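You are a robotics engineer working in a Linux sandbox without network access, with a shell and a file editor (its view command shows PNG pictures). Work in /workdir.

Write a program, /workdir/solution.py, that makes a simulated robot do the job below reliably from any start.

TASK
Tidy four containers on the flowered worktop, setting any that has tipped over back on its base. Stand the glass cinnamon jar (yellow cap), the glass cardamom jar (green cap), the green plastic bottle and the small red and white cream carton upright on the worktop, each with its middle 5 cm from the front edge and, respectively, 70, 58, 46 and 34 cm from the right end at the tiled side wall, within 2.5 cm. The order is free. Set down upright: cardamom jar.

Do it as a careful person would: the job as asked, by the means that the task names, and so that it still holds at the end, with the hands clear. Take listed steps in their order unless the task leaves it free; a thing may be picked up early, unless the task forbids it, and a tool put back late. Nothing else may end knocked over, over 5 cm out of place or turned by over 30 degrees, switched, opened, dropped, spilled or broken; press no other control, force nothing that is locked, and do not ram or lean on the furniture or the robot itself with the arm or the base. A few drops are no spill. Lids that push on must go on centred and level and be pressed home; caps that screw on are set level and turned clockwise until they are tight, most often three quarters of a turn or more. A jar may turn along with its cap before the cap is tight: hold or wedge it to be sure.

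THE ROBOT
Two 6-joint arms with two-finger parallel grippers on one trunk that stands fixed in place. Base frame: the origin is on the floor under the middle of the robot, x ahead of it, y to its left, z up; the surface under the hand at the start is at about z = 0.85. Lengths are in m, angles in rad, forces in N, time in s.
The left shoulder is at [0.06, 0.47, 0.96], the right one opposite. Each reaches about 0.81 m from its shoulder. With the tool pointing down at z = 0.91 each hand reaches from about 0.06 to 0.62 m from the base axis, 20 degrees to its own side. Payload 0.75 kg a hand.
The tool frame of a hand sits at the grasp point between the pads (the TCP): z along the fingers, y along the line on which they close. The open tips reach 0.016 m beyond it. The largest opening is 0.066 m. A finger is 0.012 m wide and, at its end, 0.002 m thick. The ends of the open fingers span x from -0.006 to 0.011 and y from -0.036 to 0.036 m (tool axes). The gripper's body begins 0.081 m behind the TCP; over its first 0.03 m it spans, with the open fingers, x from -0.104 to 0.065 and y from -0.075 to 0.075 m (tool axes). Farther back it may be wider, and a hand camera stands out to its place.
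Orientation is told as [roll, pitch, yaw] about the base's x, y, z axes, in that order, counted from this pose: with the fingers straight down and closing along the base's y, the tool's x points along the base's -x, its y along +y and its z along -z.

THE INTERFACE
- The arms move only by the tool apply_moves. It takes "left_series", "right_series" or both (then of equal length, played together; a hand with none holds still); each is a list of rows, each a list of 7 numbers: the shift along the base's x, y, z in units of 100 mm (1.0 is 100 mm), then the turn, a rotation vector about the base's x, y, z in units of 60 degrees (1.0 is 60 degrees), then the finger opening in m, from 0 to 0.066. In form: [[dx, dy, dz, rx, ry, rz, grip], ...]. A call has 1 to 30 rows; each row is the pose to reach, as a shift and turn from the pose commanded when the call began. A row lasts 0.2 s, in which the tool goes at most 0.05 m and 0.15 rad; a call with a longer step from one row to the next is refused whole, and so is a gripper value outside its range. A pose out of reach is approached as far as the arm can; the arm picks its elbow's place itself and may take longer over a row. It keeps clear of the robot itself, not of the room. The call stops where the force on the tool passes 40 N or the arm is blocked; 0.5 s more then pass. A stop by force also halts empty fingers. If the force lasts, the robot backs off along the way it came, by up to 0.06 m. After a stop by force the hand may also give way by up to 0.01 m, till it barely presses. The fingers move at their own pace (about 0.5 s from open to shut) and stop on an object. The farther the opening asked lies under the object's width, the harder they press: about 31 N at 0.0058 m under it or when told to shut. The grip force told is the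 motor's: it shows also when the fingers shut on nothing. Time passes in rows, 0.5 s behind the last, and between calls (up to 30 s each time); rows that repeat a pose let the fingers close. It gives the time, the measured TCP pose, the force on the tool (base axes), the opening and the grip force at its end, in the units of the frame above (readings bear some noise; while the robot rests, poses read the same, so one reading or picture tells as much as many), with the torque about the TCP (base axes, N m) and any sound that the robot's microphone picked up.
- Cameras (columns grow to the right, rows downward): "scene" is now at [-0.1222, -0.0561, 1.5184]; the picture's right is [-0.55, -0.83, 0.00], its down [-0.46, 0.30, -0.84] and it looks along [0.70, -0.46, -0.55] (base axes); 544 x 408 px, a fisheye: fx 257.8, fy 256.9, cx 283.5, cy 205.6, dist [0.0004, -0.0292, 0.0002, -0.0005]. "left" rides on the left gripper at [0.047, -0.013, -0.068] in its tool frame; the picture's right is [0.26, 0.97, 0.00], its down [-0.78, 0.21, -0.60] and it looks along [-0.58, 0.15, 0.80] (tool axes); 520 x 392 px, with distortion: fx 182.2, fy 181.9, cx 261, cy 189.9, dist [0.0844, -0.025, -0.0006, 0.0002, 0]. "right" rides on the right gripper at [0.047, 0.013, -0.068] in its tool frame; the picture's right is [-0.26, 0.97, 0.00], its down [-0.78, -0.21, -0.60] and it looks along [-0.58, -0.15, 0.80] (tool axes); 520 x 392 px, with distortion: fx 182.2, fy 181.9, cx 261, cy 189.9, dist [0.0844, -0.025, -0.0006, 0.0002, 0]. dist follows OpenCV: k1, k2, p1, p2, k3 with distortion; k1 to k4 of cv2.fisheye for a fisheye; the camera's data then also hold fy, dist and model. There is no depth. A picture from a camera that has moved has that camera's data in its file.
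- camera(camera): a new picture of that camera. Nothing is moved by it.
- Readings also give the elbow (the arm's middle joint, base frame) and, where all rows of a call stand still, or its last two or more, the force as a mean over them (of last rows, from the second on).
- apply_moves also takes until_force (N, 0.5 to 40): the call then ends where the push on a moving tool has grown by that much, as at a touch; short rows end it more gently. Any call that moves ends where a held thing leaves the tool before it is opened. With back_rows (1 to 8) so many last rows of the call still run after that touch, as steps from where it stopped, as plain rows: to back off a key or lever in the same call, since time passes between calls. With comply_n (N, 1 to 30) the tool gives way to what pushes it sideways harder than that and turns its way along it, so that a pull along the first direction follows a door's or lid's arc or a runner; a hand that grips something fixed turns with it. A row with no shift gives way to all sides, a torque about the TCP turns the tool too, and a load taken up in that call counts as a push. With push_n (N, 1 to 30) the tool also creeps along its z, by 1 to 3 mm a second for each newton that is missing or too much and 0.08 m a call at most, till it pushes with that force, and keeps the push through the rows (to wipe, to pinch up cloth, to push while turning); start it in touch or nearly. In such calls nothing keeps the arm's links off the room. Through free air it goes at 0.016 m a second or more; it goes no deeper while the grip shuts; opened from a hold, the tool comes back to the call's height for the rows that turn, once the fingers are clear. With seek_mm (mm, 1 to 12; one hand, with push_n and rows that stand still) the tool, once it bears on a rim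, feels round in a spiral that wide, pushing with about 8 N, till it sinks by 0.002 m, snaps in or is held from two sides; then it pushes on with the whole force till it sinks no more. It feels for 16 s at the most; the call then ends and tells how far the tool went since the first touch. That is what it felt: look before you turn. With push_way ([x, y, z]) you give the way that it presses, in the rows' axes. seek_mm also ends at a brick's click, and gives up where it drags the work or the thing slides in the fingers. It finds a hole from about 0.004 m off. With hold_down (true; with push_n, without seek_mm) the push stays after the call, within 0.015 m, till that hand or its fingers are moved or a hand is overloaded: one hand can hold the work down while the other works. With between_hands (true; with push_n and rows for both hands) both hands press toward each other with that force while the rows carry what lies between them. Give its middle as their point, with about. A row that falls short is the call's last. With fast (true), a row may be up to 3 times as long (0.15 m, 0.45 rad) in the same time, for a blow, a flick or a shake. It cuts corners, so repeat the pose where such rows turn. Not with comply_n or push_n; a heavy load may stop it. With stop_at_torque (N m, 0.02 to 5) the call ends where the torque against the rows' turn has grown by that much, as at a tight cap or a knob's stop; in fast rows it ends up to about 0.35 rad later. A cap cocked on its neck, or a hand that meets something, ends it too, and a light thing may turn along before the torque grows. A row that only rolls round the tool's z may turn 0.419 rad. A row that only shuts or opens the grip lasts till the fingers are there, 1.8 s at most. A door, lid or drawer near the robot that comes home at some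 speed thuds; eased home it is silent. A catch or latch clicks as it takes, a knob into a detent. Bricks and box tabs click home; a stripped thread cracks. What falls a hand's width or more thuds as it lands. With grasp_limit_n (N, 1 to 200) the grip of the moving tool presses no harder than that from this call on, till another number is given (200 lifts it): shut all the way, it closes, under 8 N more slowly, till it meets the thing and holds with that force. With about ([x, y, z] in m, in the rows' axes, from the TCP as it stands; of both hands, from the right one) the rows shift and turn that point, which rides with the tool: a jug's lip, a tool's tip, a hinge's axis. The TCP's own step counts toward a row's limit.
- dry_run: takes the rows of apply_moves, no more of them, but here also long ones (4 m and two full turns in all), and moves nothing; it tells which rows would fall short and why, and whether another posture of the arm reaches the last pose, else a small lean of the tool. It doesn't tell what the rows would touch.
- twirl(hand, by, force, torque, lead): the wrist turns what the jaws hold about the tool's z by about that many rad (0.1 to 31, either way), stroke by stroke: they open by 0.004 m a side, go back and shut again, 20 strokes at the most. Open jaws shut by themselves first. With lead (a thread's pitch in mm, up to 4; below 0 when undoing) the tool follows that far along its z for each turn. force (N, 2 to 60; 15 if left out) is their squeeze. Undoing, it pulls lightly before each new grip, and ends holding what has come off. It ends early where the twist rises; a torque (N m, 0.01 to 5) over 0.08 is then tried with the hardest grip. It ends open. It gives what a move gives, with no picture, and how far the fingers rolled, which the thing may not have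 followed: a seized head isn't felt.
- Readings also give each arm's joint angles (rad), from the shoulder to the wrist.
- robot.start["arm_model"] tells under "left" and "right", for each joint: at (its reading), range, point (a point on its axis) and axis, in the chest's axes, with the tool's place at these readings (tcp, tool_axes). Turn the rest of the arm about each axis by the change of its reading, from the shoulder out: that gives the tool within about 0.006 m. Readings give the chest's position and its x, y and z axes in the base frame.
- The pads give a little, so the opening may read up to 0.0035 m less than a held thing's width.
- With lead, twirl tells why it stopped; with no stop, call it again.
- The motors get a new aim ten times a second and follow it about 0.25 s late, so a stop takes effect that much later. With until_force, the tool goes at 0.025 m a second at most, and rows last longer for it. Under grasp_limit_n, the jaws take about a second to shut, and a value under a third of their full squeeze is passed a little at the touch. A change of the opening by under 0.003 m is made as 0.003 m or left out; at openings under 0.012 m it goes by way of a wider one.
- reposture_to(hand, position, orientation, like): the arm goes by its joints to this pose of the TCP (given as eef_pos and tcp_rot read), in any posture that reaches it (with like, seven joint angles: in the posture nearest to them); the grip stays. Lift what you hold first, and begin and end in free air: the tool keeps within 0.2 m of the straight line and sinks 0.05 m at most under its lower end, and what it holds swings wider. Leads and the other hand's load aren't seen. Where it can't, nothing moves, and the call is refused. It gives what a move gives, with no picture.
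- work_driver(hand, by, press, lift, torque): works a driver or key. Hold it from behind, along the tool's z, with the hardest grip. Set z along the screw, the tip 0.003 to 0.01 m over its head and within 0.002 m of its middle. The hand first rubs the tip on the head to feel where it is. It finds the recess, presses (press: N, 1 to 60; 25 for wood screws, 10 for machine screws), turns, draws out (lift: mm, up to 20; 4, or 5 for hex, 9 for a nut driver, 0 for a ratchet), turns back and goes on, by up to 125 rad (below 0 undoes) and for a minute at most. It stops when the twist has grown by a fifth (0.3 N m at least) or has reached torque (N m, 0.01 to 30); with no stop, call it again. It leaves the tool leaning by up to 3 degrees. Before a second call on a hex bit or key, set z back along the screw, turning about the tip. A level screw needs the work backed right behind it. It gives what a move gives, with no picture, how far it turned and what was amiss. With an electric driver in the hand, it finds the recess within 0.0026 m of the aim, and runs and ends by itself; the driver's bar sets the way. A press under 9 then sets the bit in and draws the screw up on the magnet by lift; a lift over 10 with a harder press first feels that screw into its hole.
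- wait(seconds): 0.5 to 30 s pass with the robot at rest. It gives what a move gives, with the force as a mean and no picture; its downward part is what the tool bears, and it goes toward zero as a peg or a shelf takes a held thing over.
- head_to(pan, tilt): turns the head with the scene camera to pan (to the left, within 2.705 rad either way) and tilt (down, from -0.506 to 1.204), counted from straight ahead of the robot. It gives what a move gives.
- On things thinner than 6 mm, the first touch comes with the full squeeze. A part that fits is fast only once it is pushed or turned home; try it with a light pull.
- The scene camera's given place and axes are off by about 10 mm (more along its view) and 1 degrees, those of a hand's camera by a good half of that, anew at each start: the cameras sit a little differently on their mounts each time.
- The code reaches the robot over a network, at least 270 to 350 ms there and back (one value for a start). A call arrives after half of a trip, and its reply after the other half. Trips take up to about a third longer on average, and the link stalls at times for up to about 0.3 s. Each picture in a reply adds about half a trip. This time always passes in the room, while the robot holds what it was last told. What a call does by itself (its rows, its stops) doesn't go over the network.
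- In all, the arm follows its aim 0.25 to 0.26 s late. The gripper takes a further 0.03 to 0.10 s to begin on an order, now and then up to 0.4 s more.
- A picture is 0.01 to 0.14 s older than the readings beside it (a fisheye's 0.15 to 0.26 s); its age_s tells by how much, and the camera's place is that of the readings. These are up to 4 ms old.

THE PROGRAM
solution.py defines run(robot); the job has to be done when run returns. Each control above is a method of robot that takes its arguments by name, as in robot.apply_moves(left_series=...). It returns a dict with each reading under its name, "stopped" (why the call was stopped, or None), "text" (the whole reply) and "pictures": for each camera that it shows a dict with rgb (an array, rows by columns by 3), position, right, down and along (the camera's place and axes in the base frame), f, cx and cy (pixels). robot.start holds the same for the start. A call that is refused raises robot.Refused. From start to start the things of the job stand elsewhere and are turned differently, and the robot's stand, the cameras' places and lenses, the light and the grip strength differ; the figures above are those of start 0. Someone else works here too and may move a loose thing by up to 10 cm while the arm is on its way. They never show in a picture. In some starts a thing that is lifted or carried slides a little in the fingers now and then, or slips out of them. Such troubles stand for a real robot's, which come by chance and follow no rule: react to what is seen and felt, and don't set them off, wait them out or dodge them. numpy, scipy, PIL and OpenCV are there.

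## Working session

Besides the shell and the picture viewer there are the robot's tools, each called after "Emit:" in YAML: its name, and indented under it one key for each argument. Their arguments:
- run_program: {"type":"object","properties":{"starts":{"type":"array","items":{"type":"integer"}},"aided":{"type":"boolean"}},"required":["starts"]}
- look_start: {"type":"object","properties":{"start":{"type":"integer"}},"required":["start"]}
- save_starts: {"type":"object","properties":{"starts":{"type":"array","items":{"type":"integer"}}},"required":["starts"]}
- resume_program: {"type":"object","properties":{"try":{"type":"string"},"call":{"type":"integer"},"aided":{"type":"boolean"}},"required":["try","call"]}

Start 0 reads:
t: 0.0
left_eef_pos: [0.284, 0.0611, 1.0843]
left_tcp_rot: [0.012, 0.005, -0.002]
left_ft_force: [-0.3, 0.1, -0.1]
left_ft_torque: [-0.05, -0.01, 0.0]
left_gripper_width: 0.066
left_gripper_force: 0.1
left_joint angles: [1.07, 0.428, 0.0, 0.888, 0.0, 1.84, 1.068]
left_elbow: [0.1461, 0.313, 1.208]
right_eef_pos: [0.3319, -0.2545, 1.1093]
right_tcp_rot: [-0.007, 0.007, 0.0]
right_ft_force: [-0.7, -0.7, -1.0]
right_ft_torque: [0.02, -0.07, 0.02]
right_gripper_width: 0.066
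right_gripper_force: 0.1
right_joint angles: [0.67, -0.021, 0.0, 1.433, 0.0, 1.742, 0.668]
right_elbow: [0.1012, -0.4371, 1.2611]
chest position: [-0.0001, 0.0001, 0.9601]
chest axes: [[1.0, -0.0002, 0.0], [0.0002, 1.0, 0.0], [0.0, 0.0, 1.0]]
head pan, tilt: [-0.585, 0.579]
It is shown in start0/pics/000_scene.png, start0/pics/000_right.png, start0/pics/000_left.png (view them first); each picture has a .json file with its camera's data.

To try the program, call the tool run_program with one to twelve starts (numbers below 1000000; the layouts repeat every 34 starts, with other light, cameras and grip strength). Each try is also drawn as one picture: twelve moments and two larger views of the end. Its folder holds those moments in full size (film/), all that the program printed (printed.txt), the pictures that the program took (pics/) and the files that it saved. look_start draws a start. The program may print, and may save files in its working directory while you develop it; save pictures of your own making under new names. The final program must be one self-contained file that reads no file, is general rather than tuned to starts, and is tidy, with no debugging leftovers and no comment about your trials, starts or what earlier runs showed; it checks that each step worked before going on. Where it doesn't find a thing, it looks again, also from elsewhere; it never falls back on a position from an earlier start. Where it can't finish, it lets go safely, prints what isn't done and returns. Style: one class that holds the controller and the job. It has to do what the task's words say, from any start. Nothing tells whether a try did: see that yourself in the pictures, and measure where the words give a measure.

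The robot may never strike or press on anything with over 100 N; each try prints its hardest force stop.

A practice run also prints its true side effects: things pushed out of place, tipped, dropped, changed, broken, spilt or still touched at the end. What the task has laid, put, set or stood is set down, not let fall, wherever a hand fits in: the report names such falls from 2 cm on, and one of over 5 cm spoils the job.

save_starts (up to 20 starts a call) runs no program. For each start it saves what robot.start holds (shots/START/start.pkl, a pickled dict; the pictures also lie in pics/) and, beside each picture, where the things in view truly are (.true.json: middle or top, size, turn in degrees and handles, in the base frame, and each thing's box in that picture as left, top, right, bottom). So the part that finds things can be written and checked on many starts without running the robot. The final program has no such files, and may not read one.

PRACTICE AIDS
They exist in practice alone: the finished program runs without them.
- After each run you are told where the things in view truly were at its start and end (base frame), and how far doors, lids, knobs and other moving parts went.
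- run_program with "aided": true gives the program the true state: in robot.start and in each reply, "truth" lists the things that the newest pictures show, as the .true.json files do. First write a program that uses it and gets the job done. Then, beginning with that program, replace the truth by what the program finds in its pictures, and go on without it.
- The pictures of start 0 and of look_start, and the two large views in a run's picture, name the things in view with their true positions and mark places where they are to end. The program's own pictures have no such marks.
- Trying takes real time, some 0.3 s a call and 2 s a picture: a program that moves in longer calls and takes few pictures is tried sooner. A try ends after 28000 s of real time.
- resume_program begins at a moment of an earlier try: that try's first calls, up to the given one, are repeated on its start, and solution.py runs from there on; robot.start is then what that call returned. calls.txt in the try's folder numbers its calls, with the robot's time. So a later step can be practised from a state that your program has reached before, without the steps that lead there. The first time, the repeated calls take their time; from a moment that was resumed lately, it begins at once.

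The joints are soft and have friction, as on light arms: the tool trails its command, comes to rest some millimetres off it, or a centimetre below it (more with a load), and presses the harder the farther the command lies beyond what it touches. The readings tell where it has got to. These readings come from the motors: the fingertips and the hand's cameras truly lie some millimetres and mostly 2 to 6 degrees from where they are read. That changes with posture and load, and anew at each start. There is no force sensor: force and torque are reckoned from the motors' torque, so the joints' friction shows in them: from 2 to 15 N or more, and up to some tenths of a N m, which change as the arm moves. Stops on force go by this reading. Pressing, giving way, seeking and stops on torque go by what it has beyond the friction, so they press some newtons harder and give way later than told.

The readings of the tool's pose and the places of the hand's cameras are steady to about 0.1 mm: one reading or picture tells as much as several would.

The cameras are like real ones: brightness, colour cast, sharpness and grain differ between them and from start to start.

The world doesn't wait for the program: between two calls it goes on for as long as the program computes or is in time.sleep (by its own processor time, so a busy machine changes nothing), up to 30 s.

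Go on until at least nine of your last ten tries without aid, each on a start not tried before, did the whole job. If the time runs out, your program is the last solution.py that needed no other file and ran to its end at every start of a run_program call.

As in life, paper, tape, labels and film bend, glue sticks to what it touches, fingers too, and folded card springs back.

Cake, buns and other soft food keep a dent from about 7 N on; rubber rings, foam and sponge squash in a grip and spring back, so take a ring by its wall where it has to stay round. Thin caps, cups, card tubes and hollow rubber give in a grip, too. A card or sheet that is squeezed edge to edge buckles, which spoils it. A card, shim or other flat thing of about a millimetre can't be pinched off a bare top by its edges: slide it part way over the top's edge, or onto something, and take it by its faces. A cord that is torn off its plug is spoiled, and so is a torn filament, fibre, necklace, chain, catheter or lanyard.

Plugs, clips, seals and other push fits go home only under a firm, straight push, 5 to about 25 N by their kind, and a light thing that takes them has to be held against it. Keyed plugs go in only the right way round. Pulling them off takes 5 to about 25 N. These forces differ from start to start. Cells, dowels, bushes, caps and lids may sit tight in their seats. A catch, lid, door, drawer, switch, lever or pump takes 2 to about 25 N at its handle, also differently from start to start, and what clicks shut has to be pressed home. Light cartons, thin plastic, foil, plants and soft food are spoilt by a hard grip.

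```bash
cd /workdir; ls -laR . | head -50; cat start0/pics/*.json; nproc; free -g; python3 -c "import cv2, scipy, numpy, sys; print(cv2.__version__, scipy.__version__, numpy.__version__, sys.version)"; pip list 2>/dev/null
```

```text
.:
total 16
drwxr-xr-x  4 agent agent 4096 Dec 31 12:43 .
drwxr-xr-x 22 root  root  4096 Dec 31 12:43 ..
drwxr-xr-x  2 agent agent 4096 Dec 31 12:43 pics
drwxr-xr-x  3 agent agent 4096 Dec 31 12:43 start0

./pics:
total 8
drwxr-xr-x 2 agent agent 4096 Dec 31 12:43 .
drwxr-xr-x 4 agent agent 4096 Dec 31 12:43 ..

./start0:
total 12
drwxr-xr-x 3 agent agent 4096 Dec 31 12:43 .
drwxr-xr-x 4 agent agent 4096 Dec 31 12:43 ..
drwxr-xr-x 2 agent agent 4096 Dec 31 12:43 pics

./start0/pics:
total 980
drwxr-xr-x 2 agent agent   4096 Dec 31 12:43 .
drwxr-xr-x 3 agent agent   4096 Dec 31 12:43 ..
-rw-r--r-- 1 agent agent    275 Jan  1  1970 000_left.json
-rw-r--r-- 1 agent agent 346877 Jan  1  1970 000_left.png
-rw-r--r-- 1 agent agent    277 Jan  1  1970 000_right.json
-rw-r--r-- 1 agent agent 335031 Jan  1  1970 000_right.png
-rw-r--r-- 1 agent agent    278 Jan  1  1970 000_scene.json
-rw-r--r-- 1 agent agent 296221 Jan  1  1970 000_scene.png
{"position": [0.2372, 0.0477, 1.1517], "right": [-0.254, 0.9671, 0.0137], "down": [0.7795, 0.1963, 0.5949], "along": [0.5726, 0.1618, -0.8037], "f": 182.2, "cx": 261.0, "cy": 189.9, "fy": 181.9, "dist": [0.0844, -0.025, -0.0006, 0.0002, 0], "model": "radial", "age_s": 0.045}{"position": [0.2855, -0.2423, 1.1772], "right": [0.2563, 0.9666, -0.0082], "down": [0.78, -0.2018, 0.5923], "along": [0.5709, -0.1581, -0.8056], "f": 182.2, "cx": 261.0, "cy": 189.9, "fy": 181.9, "dist": [0.0844, -0.025, -0.0006, 0.0002, 0], "model": "radial", "age_s": 0.018}{"position": [-0.1222, -0.0561, 1.5184], "right": [-0.5519, -0.8339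, 0.0], "down": [-0.4567, 0.3023, -0.8367], "along": [0.6977, -0.4617, -0.5477], "f": 257.8, "cx": 283.5, "cy": 205.6, "fy": 256.9, "dist": [0.0004, -0.0292, 0.0002, -0.0005], "model": "fisheye", "age_s": 0.207}2
               total        used        free      shared  buff/cache   available
Mem:               3           0           3           0           0           3
Swap:              0           0           0
4.12.0 1.16.1 2.3.5 3.13.15 (main, Aug  5 2026, 12:25:43) [GCC 15.3.0]
```

View /workdir/start0/pics/000_scene.png

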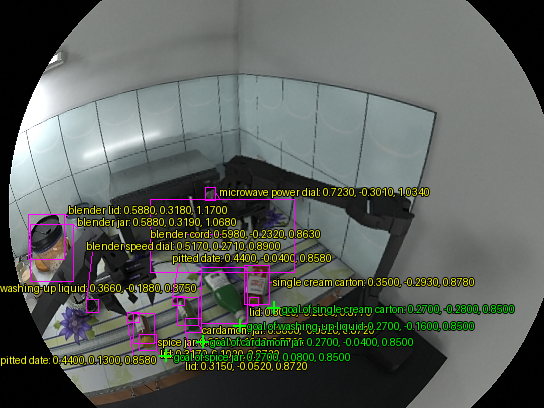

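View /workdir/start0/pics/000_right.png

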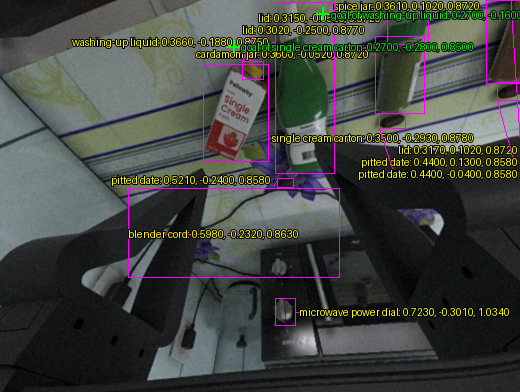

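View /workdir/start0/pics/000_left.png

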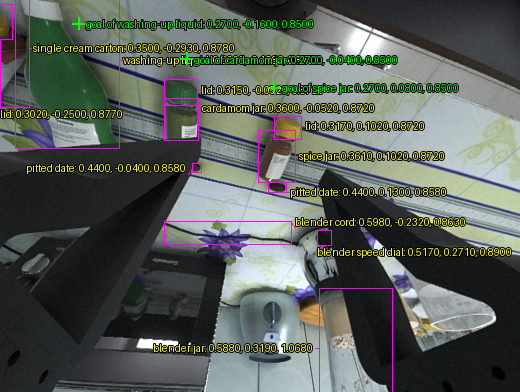

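Emit:
save_starts:
  starts: [0,1,2,3,4,5,6,7,8,9,10,11,12,13,14,15,16,17,18,19]

```text
shots/0: start.pkl, pics/000_scene.true.json, pics/000_right.true.json, pics/000_left.true.json
shots/1: start.pkl, pics/000_scene.true.json, pics/000_right.true.json, pics/000_left.true.json
shots/2: start.pkl, pics/000_scene.true.json, pics/000_right.true.json, pics/000_left.true.json
shots/3: start.pkl, pics/000_scene.true.json, pics/000_right.true.json, pics/000_left.true.json
shots/4: start.pkl, pics/000_scene.true.json, pics/000_right.true.json, pics/000_left.true.json
shots/5: start.pkl, pics/000_scene.true.json, pics/000_right.true.json, pics/000_left.true.json
shots/6: start.pkl, pics/000_scene.true.json, pics/000_right.true.json, pics/000_left.true.json
shots/7: start.pkl, pics/000_scene.true.json, pics/000_right.true.json, pics/000_left.true.json
shots/8: start.pkl, pics/000_scene.true.json, pics/000_right.true.json, pics/000_left.true.json
shots/9: start.pkl, pics/000_scene.true.json, pics/000_right.true.json, pics/000_left.true.json
shots/10: start.pkl, pics/000_scene.true.json, pics/000_right.true.json, pics/000_left.true.json
shots/11: start.pkl, pics/000_scene.true.json, pics/000_right.true.json, pics/000_left.true.json
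shots/12: start.pkl, pics/000_scene.true.json, pics/000_right.true.json, pics/000_left.true.json
shots/13: start.pkl, pics/000_scene.true.json, pics/000_right.true.json, pics/000_left.true.json
shots/14: start.pkl, pics/000_scene.true.json, pics/000_right.true.json, pics/000_left.true.json
shots/15: start.pkl, pics/000_scene.true.json, pics/000_right.true.json, pics/000_left.true.json
shots/16: start.pkl, pics/000_scene.true.json, pics/000_right.true.json, pics/000_left.true.json
shots/17: start.pkl, pics/000_scene.true.json, pics/000_right.true.json, pics/000_left.true.json
shots/18: start.pkl, pics/000_scene.true.json, pics/000_right.true.json, pics/000_left.true.json
shots/19: start.pkl, pics/000_scene.true.json, pics/000_right.true.json, pics/000_left.true.json
```

```bash
cd /workdir; ls -R shots | head -40; ls pics
```

```text
shots:
0
1
10
11
12
13
14
15
16
17
18
19
2
3
4
5
6
7
8
9

shots/0:
pics
start.pkl

shots/0/pics:
000_left.json
000_left.png
000_left.true.json
000_right.json
000_right.png
000_right.true.json
000_scene.json
000_scene.png
000_scene.true.json

shots/1:
pics
start.pkl
```

```bash
cd /workdir; cat shots/0/pics/000_scene.true.json; echo; python3 -c "
import pickle
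d=pickle.load(open('shots/0/start.pkl','rb'))
for k,v in d.items():
    if k=='pictures':
        for c,p in v.items(): print(c,{a:(b if a!='rgb' else (b.shape,b.dtype)) for a,b in p.items()})
    else: print(k,repr(v))
"
```

```text
{"time_s": 0.0, "things": [{"name": "spice jar", "centre": [0.361, 0.102, 0.872], "size": [0.043, 0.043, 0.1], "yaw": -90.0, "tilt": 90, "foot_top_z": [0.845, 0.898], "box": [133, 313, 154, 343]}, {"name": "front worktop", "top": [0.345, 0.3, 0.85], "size": [1.6, 0.22], "yaw": -90.0}, {"name": "cardamom jar", "centre": [0.36, -0.052, 0.872], "size": [0.043, 0.043, 0.1], "yaw": -90.0, "tilt": 90, "foot_top_z": [0.842, 0.901], "box": [177, 297, 198, 325]}, {"name": "washing-up liquid", "centre": [0.366, -0.188, 0.875], "size": [0.078, 0.05, 0.225], "yaw": -88.0, "tilt": 90, "foot_top_z": [0.848, 0.902], "box": [201, 267, 247, 323]}, {"name": "single cream carton", "centre": [0.35, -0.293, 0.878], "size": [0.057, 0.057, 0.133], "yaw": -132.0, "tilt": 91, "foot_top_z": [0.849, 0.907], "box": [244, 265, 269, 304]}, {"name": "lid", "centre": [0.317, 0.102, 0.872], "size": [0.039, 0.039, 0.018], "yaw": -90.0, "tilt": 90, "foot_top_z": [0.847, 0.896], "box": [139, 334, 156, 350]}, {"name": "lid", "centre": [0.302, -0.25, 0.877], "size": [0.027, 0.027, 0.011], "yaw": -132.0, "tilt": 91, "foot_top_z": [0.864, 0.891], "box": [249, 297, 258, 305]}, {"name": "lid", "centre": [0.315, -0.052, 0.872], "size": [0.039, 0.039, 0.018], "yaw": -90.0, "tilt": 90, "foot_top_z": [0.845, 0.898], "box": [185, 318, 201, 332]}, {"name": "pitted date", "centre": [0.44, 0.13, 0.858], "size": [0.02, 0.036, 0.016], "yaw": 0.0, "tilt": 0, "foot_top_z": [0.85, 0.866], "box": [127, 312, 139, 322]}, {"name": "pitted date", "centre": [0.44, -0.04, 0.858], "size": [0.02, 0.036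, 0.016], "yaw": 0.0, "tilt": 0, "foot_top_z": [0.85, 0.866], "box": [172, 296, 184, 305]}, {"name": "pitted date", "centre": [0.521, -0.24, 0.858], "size": [0.02, 0.036, 0.016], "yaw": 4.0, "tilt": 0, "foot_top_z": [0.85, 0.866]}, {"name": "blender cord", "centre": [0.598, -0.232, 0.863], "corners": [[0.603, 0.23, 0.861], [0.603, 0.23, 0.861], [0.58, -0.598, 0.976], [0.58, -0.598, 0.976]], "top_z": 0.99, "box": [150, 199, 294, 272]}, {"name": "blender speed dial", "centre": [0.517, 0.271, 0.89], "handles": [[0.513, 0.268, 0.89]], "moves": "turns", "axis": [0.83, 0.56, 0.0], "pivot": [0.523, 0.275, 0.89], "now": 0.0, "shut_open": [0.0, 100.0], "box": [86, 299, 98, 312]}, {"name": "microwave power dial", "centre": [0.723, -0.301, 1.034], "handles": [[0.723, -0.301, 1.034]], "moves": "turns", "axis": [1.0, 0.0, 0.0], "pivot": [0.737, -0.301, 1.034], "now": 180.0, "shut_open": [0.0, 180.0], "box": [205, 187, 215, 200]}, {"name": "blender jar", "centre": [0.588, 0.319, 1.068], "size": [0.14, 0.14, 0.188], "yaw": -90.0, "tilt": 0, "foot_top_z": [0.974, 1.162], "box": [30, 224, 73, 281]}, {"name": "blender lid", "centre": [0.588, 0.318, 1.17], "size": [0.146, 0.146, 0.041], "yaw": -90.0, "tilt": 0, "foot_top_z": [1.149, 1.19], "box": [28, 214, 64, 259]}]}
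stopped None
text 't: 0.0\nleft_eef_pos: [0.284, 0.0611, 1.0843]\nleft_tcp_rot: [0.012, 0.005, -0.002]\nleft_ft_force: [-0.3, 0.1, -0.1]\nleft_ft_torque: [-0.05, -0.01, 0.0]\nleft_gripper_width: 0.066\nleft_gripper_force: 0.1\nleft_joint angles: [1.07, 0.428, 0.0, 0.888, 0.0, 1.84, 1.068]\nleft_elbow: [0.1461, 0.313, 1.208]\nright_eef_pos: [0.3319, -0.2545, 1.1093]\nright_tcp_rot: [-0.007, 0.007, 0.0]\nright_ft_force: [-0.7, -0.7, -1.0]\nright_ft_torque: [0.02, -0.07, 0.02]\nright_gripper_width: 0.066\nright_gripper_force: 0.1\nright_joint angles: [0.67, -0.021, 0.0, 1.433, 0.0, 1.742, 0.668]\nright_elbow: [0.1012, -0.4371, 1.2611]\nchest position: [-0.0001, 0.0001, 0.9601]\nchest axes: [[1.0, -0.0002, 0.0], [0.0002, 1.0, 0.0], [0.0, 0.0, 1.0]]\nhead pan, tilt: [-0.585, 0.579]'
t 0.0
left_eef_pos [0.284, 0.0611, 1.0843]
left_tcp_rot [0.012, 0.005, -0.002]
left_ft_force [-0.3, 0.1, -0.1]
left_ft_torque [-0.05, -0.01, 0.0]
left_gripper_width 0.066
left_gripper_force 0.1
left_joint angles [1.07, 0.428, 0.0, 0.888, 0.0, 1.84, 1.068]
left_elbow [0.1461, 0.313, 1.208]
right_eef_pos [0.3319, -0.2545, 1.1093]
right_tcp_rot [-0.007, 0.007, 0.0]
right_ft_force [-0.7, -0.7, -1.0]
right_ft_torque [0.02, -0.07, 0.02]
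right_gripper_width 0.066
right_gripper_force 0.1
right_joint angles [0.67, -0.021, 0.0, 1.433, 0.0, 1.742, 0.668]
right_elbow [0.1012, -0.4371, 1.2611]
chest position [-0.0001, 0.0001, 0.9601]
chest axes [[1.0, -0.0002, 0.0], [0.0002, 1.0, 0.0], [0.0, 0.0, 1.0]]
head pan, tilt [-0.585, 0.579]
scene {'position': array([-0.1222, -0.0561,  1.5184]), 'right': array([-0.5519, -0.8339,  0.    ]), 'down': array([-0.4567,  0.3023, -0.8367]), 'along': array([ 0.6977, -0.4617, -0.5477]), 'f': 257.8, 'cx': 283.5, 'cy': 205.6, 'fy': 256.9, 'dist': array([ 0.0004, -0.0292,  0.0002, -0.0005]), 'model': 'fisheye', 'age_s': 0.207, 'rgb': ((408, 544, 3), dtype('uint8'))}
right {'position': array([ 0.2855, -0.2423,  1.1772]), 'right': array([ 0.2563,  0.9666, -0.0082]), 'down': array([ 0.78  , -0.2018,  0.5923]), 'along': array([ 0.5709, -0.1581, -0.8056]), 'f': 182.2, 'cx': 261.0, 'cy': 189.9, 'fy': 181.9, 'dist': array([ 0.0844, -0.025 , -0.0006,  0.0002,  0.    ]), 'model': 'radial', 'age_s': 0.018, 'rgb': ((392, 520, 3), dtype('uint8'))}
left {'position': array([0.2372, 0.0477, 1.1517]), 'right': array([-0.254 ,  0.9671,  0.0137]), 'down': array([0.7795, 0.1963, 0.5949]), 'along': array([ 0.5726,  0.1618, -0.8037]), 'f': 182.2, 'cx': 261.0, 'cy': 189.9, 'fy': 181.9, 'dist': array([ 0.0844, -0.025 , -0.0006,  0.0002,  0.    ]), 'model': 'radial', 'age_s': 0.045, 'rgb': ((392, 520, 3), dtype('uint8'))}
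arm_model {'left': {'at': [1.07006, 0.42813, 0.0, 0.88767, -0.00035, 1.84045, 1.06832], 'range': [[-3.05433, 3.05433], [-1.81514, 1.22173], [0.0, 0.0], [0.03491, 3.10669], [-3.05433, 3.05433], [-1.8326, 2.19911], [-3.05433, 3.05433]], 'point': [[0.06, 0.47, -0.0481], [0.06, 0.47, 0.0], [0.06, 0.47, 0.0], [0.1458, 0.3132, 0.2482], [0.2387, 0.1434, 0.2986], [0.2852, 0.0586, 0.3239], [0.2845, 0.0599, 0.2191]], 'axis': [[0.0, 0.0, -1.0], [0.8772, 0.4801, 0.0], [0.0, 0.0, 0.0], [0.8772, 0.4801, 0.0], [-0.4646, 0.8488, -0.2523], [0.8772, 0.4802, 0.0003], [0.0067, -0.0129, 0.9999]], 'slides': [False, False, False, False, False, False, False], 'tcp': [0.2839, 0.0611, 0.1242], 'tool_axes': [[-1.0, 0.0009, 0.0059], [0.001, 0.9999, 0.0129], [-0.0059, 0.0129, -0.9999]]}, 'right': {'at': [0.67038, -0.02182, 0.0, 1.43239, 0.0, 1.74166, 0.66898], 'range': [[-3.05433, 3.05433], [-1.81514, 1.22173], [0.0, 0.0], [0.03491, 3.10669], [-3.05433, 3.05433], [-1.8326, 2.19911], [-3.05433, 3.05433]], 'point': [[0.06, -0.47, -0.0481], [0.06, -0.47, 0.0], [0.06, -0.47, 0.0], [0.1015, -0.4371, 0.3012], [0.2562, -0.3144, 0.3331], [0.3336, -0.2531, 0.3491], [0.3327, -0.2538, 0.2443]], 'axis': [[0.0, 0.0, 1.0], [-0.6213, 0.7836, 0.0], [0.0, 0.0, 0.0], [-0.6213, 0.7836, 0.0], [0.7735, 0.6134, 0.1595], [-0.6213, 0.7836, 0.0001], [-0.0084, -0.0066, -0.9999]], 'slides': [False, False, False, False, False, False, False], 'tcp': [0.332, -0.2544, 0.1493], 'tool_axes': [[-1.0, -0.0007, 0.0076], [-0.0007, 1.0, -0.0066], [-0.0076, -0.0066, -1.0]]}}
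```

```bash
cd /workdir; mkdir -p v; python3 -c "
import cv2,numpy as np
for g in range(4):
    ims=[cv2.imread(f'shots/{i}/pics/000_scene.png') for i in range(g*6,min(20,g*6+6))]
    while len(ims)<6: ims.append(ims[0]*0)
    cv2.imwrite(f'v/sc{g}.png',np.vstack([np.hstack(ims[:3]),np.hstack(ims[3:])]))
"
```

```text
(no output)
```

View /workdir/v/sc0.png

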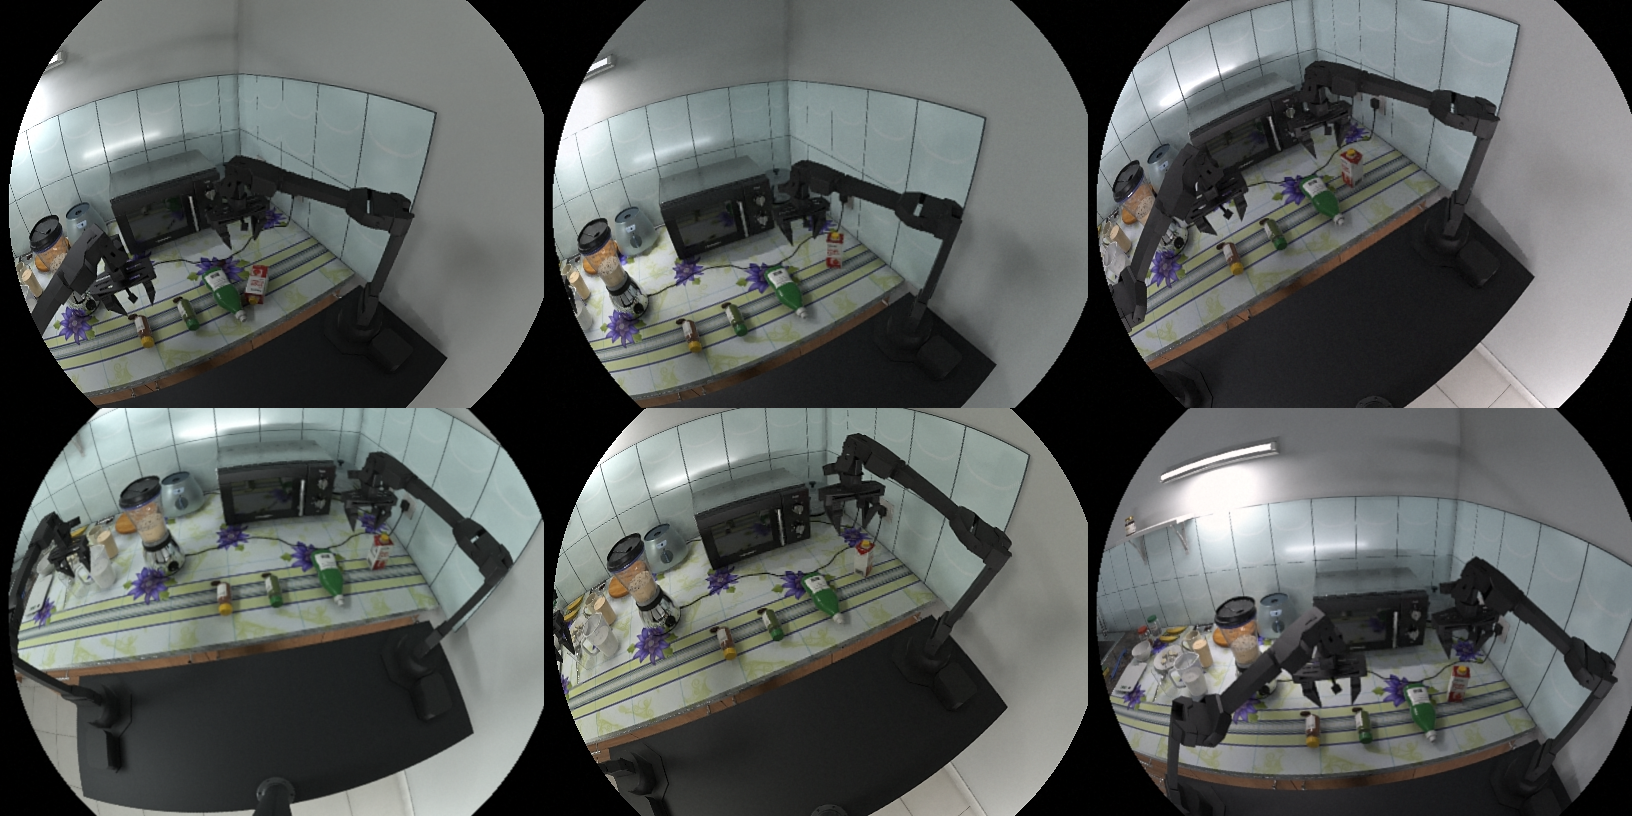

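Emit:
save_starts:
  starts: [20,21,22,23,24,25,26,27,28,29,30,31,32,33,34,35,68,69]

```text
shots/20: start.pkl, pics/000_scene.true.json, pics/000_right.true.json, pics/000_left.true.json
shots/21: start.pkl, pics/000_scene.true.json, pics/000_right.true.json, pics/000_left.true.json
shots/22: start.pkl, pics/000_scene.true.json, pics/000_right.true.json, pics/000_left.true.json
shots/23: start.pkl, pics/000_scene.true.json, pics/000_right.true.json, pics/000_left.true.json
shots/24: start.pkl, pics/000_scene.true.json, pics/000_right.true.json, pics/000_left.true.json
shots/25: start.pkl, pics/000_scene.true.json, pics/000_right.true.json, pics/000_left.true.json
shots/26: start.pkl, pics/000_scene.true.json, pics/000_right.true.json, pics/000_left.true.json
shots/27: start.pkl, pics/000_scene.true.json, pics/000_right.true.json, pics/000_left.true.json
shots/28: start.pkl, pics/000_scene.true.json, pics/000_right.true.json, pics/000_left.true.json
shots/29: start.pkl, pics/000_scene.true.json, pics/000_right.true.json, pics/000_left.true.json
shots/30: start.pkl, pics/000_scene.true.json, pics/000_right.true.json, pics/000_left.true.json
shots/31: start.pkl, pics/000_scene.true.json, pics/000_right.true.json, pics/000_left.true.json
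shots/32: start.pkl, pics/000_scene.true.json, pics/000_right.true.json, pics/000_left.true.json
shots/33: start.pkl, pics/000_scene.true.json, pics/000_right.true.json, pics/000_left.true.json
shots/34: start.pkl, pics/000_scene.true.json, pics/000_right.true.json, pics/000_left.true.json
shots/35: start.pkl, pics/000_scene.true.json, pics/000_right.true.json, pics/000_left.true.json
shots/68: start.pkl, pics/000_scene.true.json, pics/000_right.true.json, pics/000_left.true.json
shots/69: start.pkl, pics/000_scene.true.json, pics/000_right.true.json, pics/000_left.true.json
```

```bash
cd /workdir; cat > tab.py <<'E'
import json,pickle,glob,os
import numpy as np
for s in sorted(int(x) for x in os.listdir('shots')):
    T={}
    for c in ['scene','left','right']:
        for t in json.load(open(f'shots/{s}/pics/000_{c}.true.json'))['things']:
            T[(t['name'],tuple(t.get('centre',t.get('top',[0]))))]=t
    d=pickle.load(open(f'shots/{s}/start.pkl','rb'))
    out=f'{s:2d} '
    for n in ['spice jar','cardamom jar','washing-up liquid','single cream carton']:
        for (k,c),t in T.items():
            if k==n: out+=f"|{c[0]:.3f} {c[1]:.3f} y{t['yaw']:.0f} t{t['tilt']} "
    for (k,c),t in T.items():
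        if k=='front worktop': out+=f"|W {c} {t['yaw']}"
    print(out)
E
python3 tab.py
```

```text
 0 |0.361 0.102 y-90 t90 |0.360 -0.052 y-90 t90 |0.366 -0.188 y-88 t90 |0.350 -0.293 y-132 t91 |W (0.345, 0.3, 0.85) -90.0
 1 |0.361 0.102 y-90 t90 |0.360 -0.052 y-90 t90 |0.378 -0.241 y-90 t90 |0.435 -0.460 y48 t0 |W (0.345, 0.3, 0.85) -90.0
 2 |0.361 0.102 y-90 t90 |0.360 -0.052 y-90 t90 |0.378 -0.241 y-90 t90 |0.417 -0.378 y8 t0 |W (0.345, 0.3, 0.85) -90.0
 3 |0.361 0.052 y-90 t90 |0.360 -0.102 y-90 t90 |0.378 -0.291 y-90 t90 |0.435 -0.488 y91 t0 |W (0.345, 0.25, 0.85) -90.0
 4 |0.361 0.052 y-90 t90 |0.360 -0.102 y-90 t90 |0.378 -0.291 y-90 t90 |0.459 -0.491 y-62 t0 |W (0.345, 0.25, 0.85) -90.0
 5 |0.361 0.102 y-90 t90 |0.360 -0.052 y-90 t90 |0.378 -0.241 y-90 t90 |0.440 -0.380 y-112 t0 |W (0.345, 0.3, 0.85) -90.0
 6 |0.411 0.102 y-90 t90 |0.410 -0.052 y-90 t90 |0.428 -0.241 y-90 t90 |0.491 -0.466 y-141 t0 |W (0.395, 0.3, 0.85) -90.0
 7 |0.411 0.102 y-90 t90 |0.410 -0.052 y-90 t90 |0.428 -0.241 y-90 t90 |0.508 -0.374 y54 t0 |W (0.395, 0.3, 0.85) -90.0
 8 |0.361 0.102 y-90 t90 |0.360 -0.052 y-90 t90 |0.378 -0.241 y-90 t90 |0.453 -0.425 y92 t0 |W (0.345, 0.3, 0.85) -90.0
 9 |0.361 0.102 y-90 t90 |0.360 -0.052 y-90 t90 |0.378 -0.241 y-90 t90 |0.424 -0.474 y6 t0 |W (0.345, 0.3, 0.85) -90.0
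10 |0.411 0.102 y-90 t90 |0.410 -0.052 y-90 t90 |0.428 -0.241 y-90 t90 |0.466 -0.309 y3 t0 |W (0.395, 0.3, 0.85) -90.0
11 |0.411 0.052 y-90 t90 |0.410 -0.102 y-90 t90 |0.428 -0.291 y-90 t90 |0.496 -0.396 y113 t0 |W (0.395, 0.25, 0.85) -90.0
12 |0.361 0.102 y-90 t90 |0.360 -0.052 y-90 t90 |0.378 -0.241 y-90 t90 |0.442 -0.468 y-73 t0 |W (0.345, 0.3, 0.85) -90.0
13 |0.361 0.102 y-90 t90 |0.360 -0.052 y-90 t90 |0.378 -0.241 y-90 t90 |0.408 -0.468 y131 t0 |W (0.345, 0.3, 0.85) -90.0
14 |0.411 0.052 y-90 t90 |0.410 -0.102 y-90 t90 |0.428 -0.291 y-90 t90 |0.480 -0.436 y-113 t0 |W (0.395, 0.25, 0.85) -90.0
15 |0.411 0.102 y-90 t90 |0.410 -0.052 y-90 t90 |0.428 -0.241 y-90 t90 |0.508 -0.354 y-75 t0 |W (0.395, 0.3, 0.85) -90.0
16 |0.411 0.102 y-90 t90 |0.410 -0.052 y-90 t90 |0.428 -0.241 y-90 t90 |0.498 -0.416 y-147 t0 |W (0.395, 0.3, 0.85) -90.0
17 |0.361 0.102 y-90 t90 |0.360 -0.052 y-90 t90 |0.378 -0.241 y-90 t90 |0.458 -0.417 y-63 t0 |W (0.345, 0.3, 0.85) -90.0
18 |0.361 0.102 y-90 t90 |0.360 -0.052 y-90 t90 |0.378 -0.241 y-90 t90 |0.411 -0.434 y20 t0 |W (0.345, 0.3, 0.85) -90.0
19 |0.361 0.102 y-90 t90 |0.360 -0.052 y-90 t90 |0.378 -0.241 y-90 t90 |0.434 -0.362 y-55 t0 |W (0.345, 0.3, 0.85) -90.0
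20 |0.411 0.102 y-90 t90 |0.410 -0.052 y-90 t90 |0.421 -0.234 y-83 t90 |0.481 -0.306 y118 t0 |W (0.395, 0.3, 0.85) -90.0
21 |0.361 0.102 y-90 t90 |0.360 -0.052 y-90 t90 |0.378 -0.241 y-90 t90 |0.422 -0.399 y68 t0 |W (0.345, 0.3, 0.85) -90.0
22 |0.361 0.102 y-90 t90 |0.360 -0.052 y-90 t90 |0.380 -0.231 y-92 t90 |0.444 -0.302 y-98 t0 |W (0.345, 0.3, 0.85) -90.0
23 |0.361 0.102 y-90 t90 |0.360 -0.052 y-90 t90 |0.378 -0.241 y-90 t90 |0.432 -0.352 y89 t0 |W (0.345, 0.3, 0.85) -90.0
24 |0.361 0.102 y-90 t90 |0.360 -0.052 y-90 t90 |0.378 -0.241 y-90 t90 |0.418 -0.447 y-157 t0 |W (0.345, 0.3, 0.85) -90.0
25 |0.361 0.102 y-90 t90 |0.360 -0.052 y-90 t90 |0.378 -0.241 y-90 t90 |0.422 -0.465 y-51 t0 |W (0.345, 0.3, 0.85) -90.0
26 |0.361 0.102 y-90 t90 |0.360 -0.052 y-90 t90 |0.378 -0.241 y-90 t90 |0.454 -0.370 y131 t0 |W (0.345, 0.3, 0.85) -90.0
27 |0.361 0.102 y-90 t90 |0.360 -0.052 y-90 t90 |0.385 -0.234 y-87 t90 |0.408 -0.314 y-130 t0 |W (0.345, 0.3, 0.85) -90.0
28 |0.411 0.102 y-90 t90 |0.410 -0.052 y-90 t90 |0.428 -0.241 y-90 t90 |0.459 -0.339 y43 t0 |W (0.395, 0.3, 0.85) -90.0
29 |0.361 0.102 y-90 t90 |0.360 -0.052 y-90 t90 |0.378 -0.241 y-90 t90 |0.417 -0.351 y55 t0 |W (0.345, 0.3, 0.85) -90.0
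30 |0.361 0.102 y-90 t90 |0.360 -0.052 y-90 t90 |0.378 -0.241 y-90 t90 |0.452 -0.371 y124 t0 |W (0.345, 0.3, 0.85) -90.0
31 |0.361 0.102 y-90 t90 |0.360 -0.052 y-90 t90 |0.373 -0.217 y-95 t90 |0.408 -0.308 y-3 t0 |W (0.345, 0.3, 0.85) -90.0
32 |0.361 0.102 y-90 t90 |0.360 -0.052 y-90 t90 |0.378 -0.241 y-90 t90 |0.429 -0.415 y175 t0 |W (0.345, 0.3, 0.85) -90.0
33 |0.361 0.052 y-90 t90 |0.360 -0.102 y-90 t90 |0.378 -0.291 y-90 t90 |0.441 -0.503 y106 t0 |W (0.345, 0.25, 0.85) -90.0
34 |0.361 0.102 y-90 t90 |0.360 -0.052 y-90 t90 |0.366 -0.183 y-97 t90 |0.351 -0.282 y-118 t91 |W (0.345, 0.3, 0.85) -90.0
35 |0.361 0.102 y-90 t90 |0.360 -0.052 y-90 t90 |0.378 -0.241 y-90 t90 |0.435 -0.460 y48 t0 |W (0.345, 0.3, 0.85) -90.0
68 |0.361 0.102 y-90 t90 |0.360 -0.052 y-90 t90 |0.366 -0.188 y-88 t90 |0.350 -0.293 y-132 t91 |W (0.345, 0.3, 0.85) -90.0
69 |0.361 0.102 y-90 t90 |0.360 -0.052 y-90 t90 |0.378 -0.241 y-90 t90 |0.435 -0.460 y48 t0 |W (0.345, 0.3, 0.85) -90.0
```

```bash
cd /workdir; cat > tab2.py <<'E'
import json,pickle,glob,os
import numpy as np
A={}
for s in sorted(int(x) for x in os.listdir('shots')):
    T={}
    for c in ['scene','left','right']:
        for t in json.load(open(f'shots/{s}/pics/000_{c}.true.json'))['things']:
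            T[(t['name'],tuple(t.get('centre',t.get('top',[0]))))]=t
    W=[c for (k,c) in T if k=='front worktop'][0]
    for (k,c),t in T.items():
        if k in ['spice jar','cardamom jar','washing-up liquid','single cream carton','lid']: continue
        key=(k,round(c[0]-W[0]+.345,2),round(c[1]-W[1]+.3,2),round(c[2],2))
        A.setdefault(key,[t.get('size'),t.get('yaw'),[]])[2].append(s)
    d=pickle.load(open(f'shots/{s}/start.pkl','rb'))
    print(s,d['left_eef_pos'],d['left_tcp_rot'],d['right_eef_pos'],d['right_tcp_rot'],d['head pan, tilt'],d['pictures']['scene']['position'],d['pictures']['scene']['f'],d['pictures']['right']['f'],d['chest position'])
for k in sorted(A): print(k,A[k][0],A[k][1],len(A[k][2]))
E
python3 tab2.py
```

```text
0 [0.284, 0.0611, 1.0843] [0.012, 0.005, -0.002] [0.3319, -0.2545, 1.1093] [-0.007, 0.007, 0.0] [-0.585, 0.579] [-0.1222 -0.0561  1.5184] 257.8 182.2 [-0.0001, 0.0001, 0.9601]
1 [0.3963, 0.4702, 1.0812] [0.0, 0.01, -0.002] [0.371, -0.3053, 1.0858] [-0.005, 0.008, 0.0] [-0.585, 0.527] [-0.1208 -0.057   1.5237] 257.8 182.2 [-0.0, 0.0001, 0.9599]
2 [0.2862, 0.0459, 1.0847] [0.01, 0.007, -0.002] [0.3301, -0.257, 1.1125] [-0.007, 0.007, 0.002] [-0.62, 0.878] [-0.1367 -0.0502  1.4902] 257.8 182.2 [-0.0001, -0.0001, 0.96]
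3 [0.3966, 0.4693, 1.0819] [0.0, 0.009, 0.002] [0.3744, -0.3546, 1.0865] [-0.004, 0.01, 0.002] [-0.194, 1.002] [-0.1307 -0.0149  1.48  ] 257.8 182.2 [-0.0, 0.0, 0.96]
4 [0.3003, 0.4702, 1.1573] [0.0, 0.009, -0.001] [0.3101, -0.3289, 1.1789] [-0.004, 0.007, 0.002] [-0.482, 0.878] [-0.1305 -0.0401  1.4901] 257.8 182.2 [-0.0001, 0.0, 0.9601]
5 [0.2901, 0.0181, 1.0871] [0.003, 0.0, -0.002] [0.312, -0.2786, 1.1695] [-0.003, 0.009, 0.002] [-0.143, 0.51] [-0.1041 -0.0147  1.5256] 257.8 182.2 [-0.0, 0.0, 0.96]
6 [0.3004, 0.4706, 1.1575] [0.0, 0.008, -0.001] [0.2699, -0.2301, 1.1632] [-0.007, 0.003, 0.001] [-0.363, 0.73] [-0.1182 -0.0337  1.5037] 257.8 182.2 [0.0, 0.0001, 0.9601]
7 [0.2861, 0.0499, 1.0847] [0.012, 0.005, -0.002] [0.3064, -0.2857, 1.1601] [-0.007, 0.007, 0.002] [-0.431, 1.133] [-0.1458 -0.028   1.4705] 257.8 182.2 [-0.0001, -0.0001, 0.96]
8 [0.3965, 0.4695, 1.082] [0.002, 0.009, 0.0] [0.3331, -0.3308, 1.0865] [-0.005, 0.009, 0.0] [-0.082, 0.654] [-0.1086 -0.0079  1.511 ] 257.8 182.2 [-0.0001, 0.0001, 0.9602]
9 [0.3966, 0.4696, 1.0812] [0.002, 0.011, 0.001] [0.3782, -0.3114, 1.0864] [-0.004, 0.007, 0.0] [0.016, 0.586] [-1.0560e-01  1.5000e-03  1.5177e+00] 257.8 182.2 [0.0, -0.0001, 0.9601]
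10 [0.29, 0.0163, 1.0838] [0.012, 0.007, -0.002] [0.35, -0.3129, 1.087] [-0.004, 0.007, 0.002] [-0.312, 0.979] [-0.1315 -0.0245  1.4817] 257.8 182.2 [-0.0001, -0.0002, 0.9601]
11 [0.397, 0.4698, 1.121] [0.002, 0.009, 0.0] [0.3219, -0.2666, 1.1262] [-0.004, 0.009, 0.001] [-0.543, 0.792] [-0.1286 -0.0473  1.4978] 257.8 182.2 [-0.0, 0.0002, 0.9601]
12 [0.3967, 0.4707, 1.0833] [0.0, 0.009, -0.002] [0.356, -0.2666, 1.0868] [-0.005, 0.005, 0.002] [-0.314, 0.904] [-0.1265 -0.0261  1.4879] 257.8 182.2 [0.0001, 0.0001, 0.9599]
13 [0.3962, 0.4706, 1.0827] [0.002, 0.01, -0.002] [0.3275, -0.261, 1.0869] [-0.005, 0.007, 0.002] [-0.316, 0.492] [-0.1077 -0.0324  1.5274] 257.8 182.2 [0.0001, 0.0002, 0.96]
14 [0.2887, 0.0309, 1.0847] [0.012, 0.005, -0.002] [0.3699, -0.3402, 1.0863] [-0.005, 0.009, 0.002] [-0.222, 0.756] [-0.1156 -0.0205  1.5012] 257.8 182.2 [-0.0002, 0.0001, 0.9601]
15 [0.2896, 0.0226, 1.0841] [0.014, 0.007, -0.002] [0.3461, -0.2353, 1.086] [-0.007, 0.007, 0.0] [-0.365, 0.995] [-0.134  -0.0279  1.4804] 257.8 182.2 [0.0001, -0.0003, 0.9601]
16 [0.2896, 0.0192, 1.084] [0.014, 0.007, -0.002] [0.3114, -0.2791, 1.1504] [-0.005, 0.007, 0.004] [0.129, 0.956] [-0.1266  0.0105  1.4836] 257.8 182.2 [0.0001, -0.0, 0.96]
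17 [0.2899, 0.0158, 1.0837] [0.012, 0.007, -0.002] [0.3132, -0.2776, 1.153] [-0.007, 0.007, 0.002] [-0.012, 0.789] [-1.152e-01 -1.100e-03  1.498e+00] 257.8 182.2 [-0.0, -0.0001, 0.9601]
18 [0.3966, 0.4703, 1.0823] [-0.002, 0.011, 0.0] [0.3115, -0.2799, 1.0872] [-0.005, 0.005, 0.002] [-0.251, 1.014] [-0.1326 -0.0191  1.479 ] 257.8 182.2 [0.0001, -0.0001, 0.9601]
19 [0.2894, 0.0256, 1.0844] [0.012, 0.005, 0.0] [0.3615, -0.3569, 1.0866] [-0.002, 0.009, 0.0] [0.009, 0.86] [-1.1960e-01  9.0000e-04  1.4916e+00] 257.8 182.2 [0.0002, -0.0, 0.96]
20 [0.2825, 0.0676, 1.0843] [0.012, 0.007, 0.0] [0.3503, -0.229, 1.0858] [-0.007, 0.007, 0.001] [-0.052, 0.534] [-0.104  -0.0054  1.5231] 257.8 182.2 [-0.0, 0.0, 0.9599]
21 [0.3971, 0.4697, 1.1315] [0.002, 0.008, 0.002] [0.2788, -0.2183, 1.1353] [-0.007, 0.005, 0.0] [0.024, 1.201] [-0.1457  0.0016  1.4661] 257.8 182.2 [-0.0002, -0.0001, 0.96]
22 [0.2897, 0.0213, 1.0837] [0.014, 0.007, -0.002] [0.4046, -0.3745, 1.087] [0.0, 0.009, 0.0] [-0.508, 1.152] [-0.1497 -0.0319  1.4691] 257.8 182.2 [0.0003, -0.0, 0.9601]
23 [0.2867, 0.0425, 1.0844] [0.011, 0.009, -0.002] [0.2994, -0.2925, 1.1699] [-0.005, 0.005, 0.0] [-0.456, 1.066] [-0.1417 -0.0319  1.4751] 257.8 182.2 [-0.0001, 0.0001, 0.9601]
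24 [0.2879, 0.0381, 1.0847] [0.011, 0.005, -0.002] [0.2843, -0.3072, 1.1634] [-0.005, 0.005, 0.0] [-0.222, 0.916] [-0.1252 -0.0183  1.4869] 257.8 182.2 [0.0, -0.0001, 0.96]
25 [0.3967, 0.4692, 1.0814] [0.002, 0.007, 0.002] [0.4308, -0.4075, 1.0861] [-0.002, 0.011, 0.002] [-0.386, 0.696] [-0.1174 -0.0362  1.5067] 257.8 182.2 [0.0002, 0.0, 0.9599]
26 [0.3963, 0.4697, 1.0808] [0.0, 0.01, 0.002] [0.3289, -0.2582, 1.0869] [-0.002, 0.009, 0.002] [-0.297, 0.96] [-0.1298 -0.0237  1.4833] 257.8 182.2 [-0.0001, 0.0, 0.9599]
27 [0.3002, 0.4699, 1.1516] [0.002, 0.007, 0.002] [0.279, -0.2184, 1.156] [-0.004, 0.005, 0.0] [-0.679, 1.126] [-0.1543 -0.0425  1.4709] 257.8 182.2 [0.0001, 0.0, 0.9602]
28 [0.2866, 0.0474, 1.0844] [0.013, 0.007, 0.0] [0.2912, -0.2019, 1.1499] [-0.009, 0.005, 0.0] [-0.178, 0.672] [-0.1107 -0.0174  1.5092] 257.8 182.2 [0.0002, 0.0001, 0.96]
29 [0.2867, 0.0431, 1.0848] [0.011, 0.007, -0.002] [0.2783, -0.2193, 1.1503] [-0.007, 0.005, 0.002] [-0.241, 0.62] [-0.1098 -0.0239  1.5144] 257.8 182.2 [0.0, 0.0001, 0.96]
30 [0.3964, 0.4707, 1.0819] [0.0, 0.011, -0.002] [0.3515, -0.3354, 1.0873] [-0.005, 0.007, 0.0] [-0.463, 0.696] [-0.1205 -0.0432  1.5068] 257.8 182.2 [-0.0, 0.0, 0.96]
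31 [0.3967, 0.4705, 1.1221] [0.0, 0.012, 0.0] [0.32, -0.2692, 1.1271] [-0.005, 0.007, 0.002] [-0.586, 0.979] [-0.1408 -0.0439  1.4818] 257.8 182.2 [0.0001, 0.0001, 0.9598]
32 [0.2888, 0.0318, 1.0851] [0.012, 0.005, 0.0] [0.3075, -0.3252, 1.1669] [-0.004, 0.009, 0.002] [-0.611, 0.969] [-0.1414 -0.0459  1.4825] 257.8 182.2 [0.0001, -0.0, 0.96]
33 [0.3006, 0.47, 1.1533] [0.002, 0.005, 0.0] [0.3581, -0.4517, 1.1564] [-0.003, 0.009, 0.0] [-0.604, 1.162] [-0.1537 -0.0367  1.4685] 257.8 182.2 [-0.0001, 0.0001, 0.9601]
34 [0.2837, 0.0626, 1.0843] [0.012, 0.007, -0.002] [0.314, -0.2769, 1.0875] [-0.003, 0.005, 0.002] [0.04, 0.822] [-0.1173  0.0036  1.495 ] 257.8 182.2 [0.0003, -0.0001, 0.9601]
35 [0.2886, 0.0338, 1.0843] [0.014, 0.005, -0.002] [0.4065, -0.4329, 1.0865] [-0.002, 0.009, -0.002] [-0.517, 0.92] [-0.1343 -0.0414  1.4866] 257.8 182.2 [0.0002, -0.0, 0.9599]
68 [0.2863, 0.0485, 1.0843] [0.014, 0.007, -0.002] [0.2985, -0.2932, 1.1206] [-0.005, 0.007, 0.0] [-0.086, 0.496] [-0.103  -0.009   1.5271] 257.8 182.2 [0.0001, 0.0001, 0.9601]
69 [0.2902, 0.0177, 1.0838] [0.014, 0.005, -0.001] [0.2856, -0.3061, 1.1475] [-0.005, 0.005, 0.0] [-0.112, 1.201] [-0.1432 -0.007   1.4582] 257.8 182.2 [0.0, -0.0, 0.96]
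('blender base', 0.59, 0.32, 0.92) [0.153, 0.153, 0.138] -90.0 16
('blender cord', 0.6, -0.23, 0.86) None None 29
('blender drive coupling', 0.59, 0.32, 0.97) None None 1
('blender jar', 0.59, 0.32, 1.07) [0.14, 0.14, 0.188] -90.0 33
('blender lid', 0.59, 0.32, 1.17) [0.146, 0.146, 0.041] -90.0 28
('blender plug', 0.58, -0.61, 1.02) [0.036, 0.04, 0.043] 180.0 7
('blender speed dial', 0.52, 0.27, 0.89) None None 36
('food processor plug', 0.74, -0.61, 1.02) [0.036, 0.04, 0.043] -180.0 2
('front worktop', 0.34, 0.3, 0.85) [1.6, 0.22] -90.0 38
('lid shutter', 0.6, 0.32, 1.18) None None 21
('microwave power dial', 0.72, -0.3, 1.03) None None 15
('microwave timer dial', 0.72, -0.3, 0.94) None None 5
('pitted date', 0.44, -0.04, 0.86) [0.02, 0.036, 0.016] 0.0 31
('pitted date', 0.44, 0.13, 0.86) [0.02, 0.036, 0.016] 0.0 21
('pitted date', 0.52, -0.24, 0.86) [0.02, 0.036, 0.016] 4.0 34
('plastic milk jug', 0.56, 0.6, 0.93) [0.162, 0.103, 0.15] 120.0 17
('tall glass', 0.54, 0.73, 0.92) [0.078, 0.076, 0.135] -90.0 14
```

```bash
cd /workdir; python3 -c "
import cv2,numpy as np
im=cv2.imread('shots/3/pics/000_scene.png')
cv2.imwrite('v/a.png',cv2.resize(im,None,fx=3,fy=3,interpolation=cv2.INTER_CUBIC))
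"
```

```text
(no output)
```

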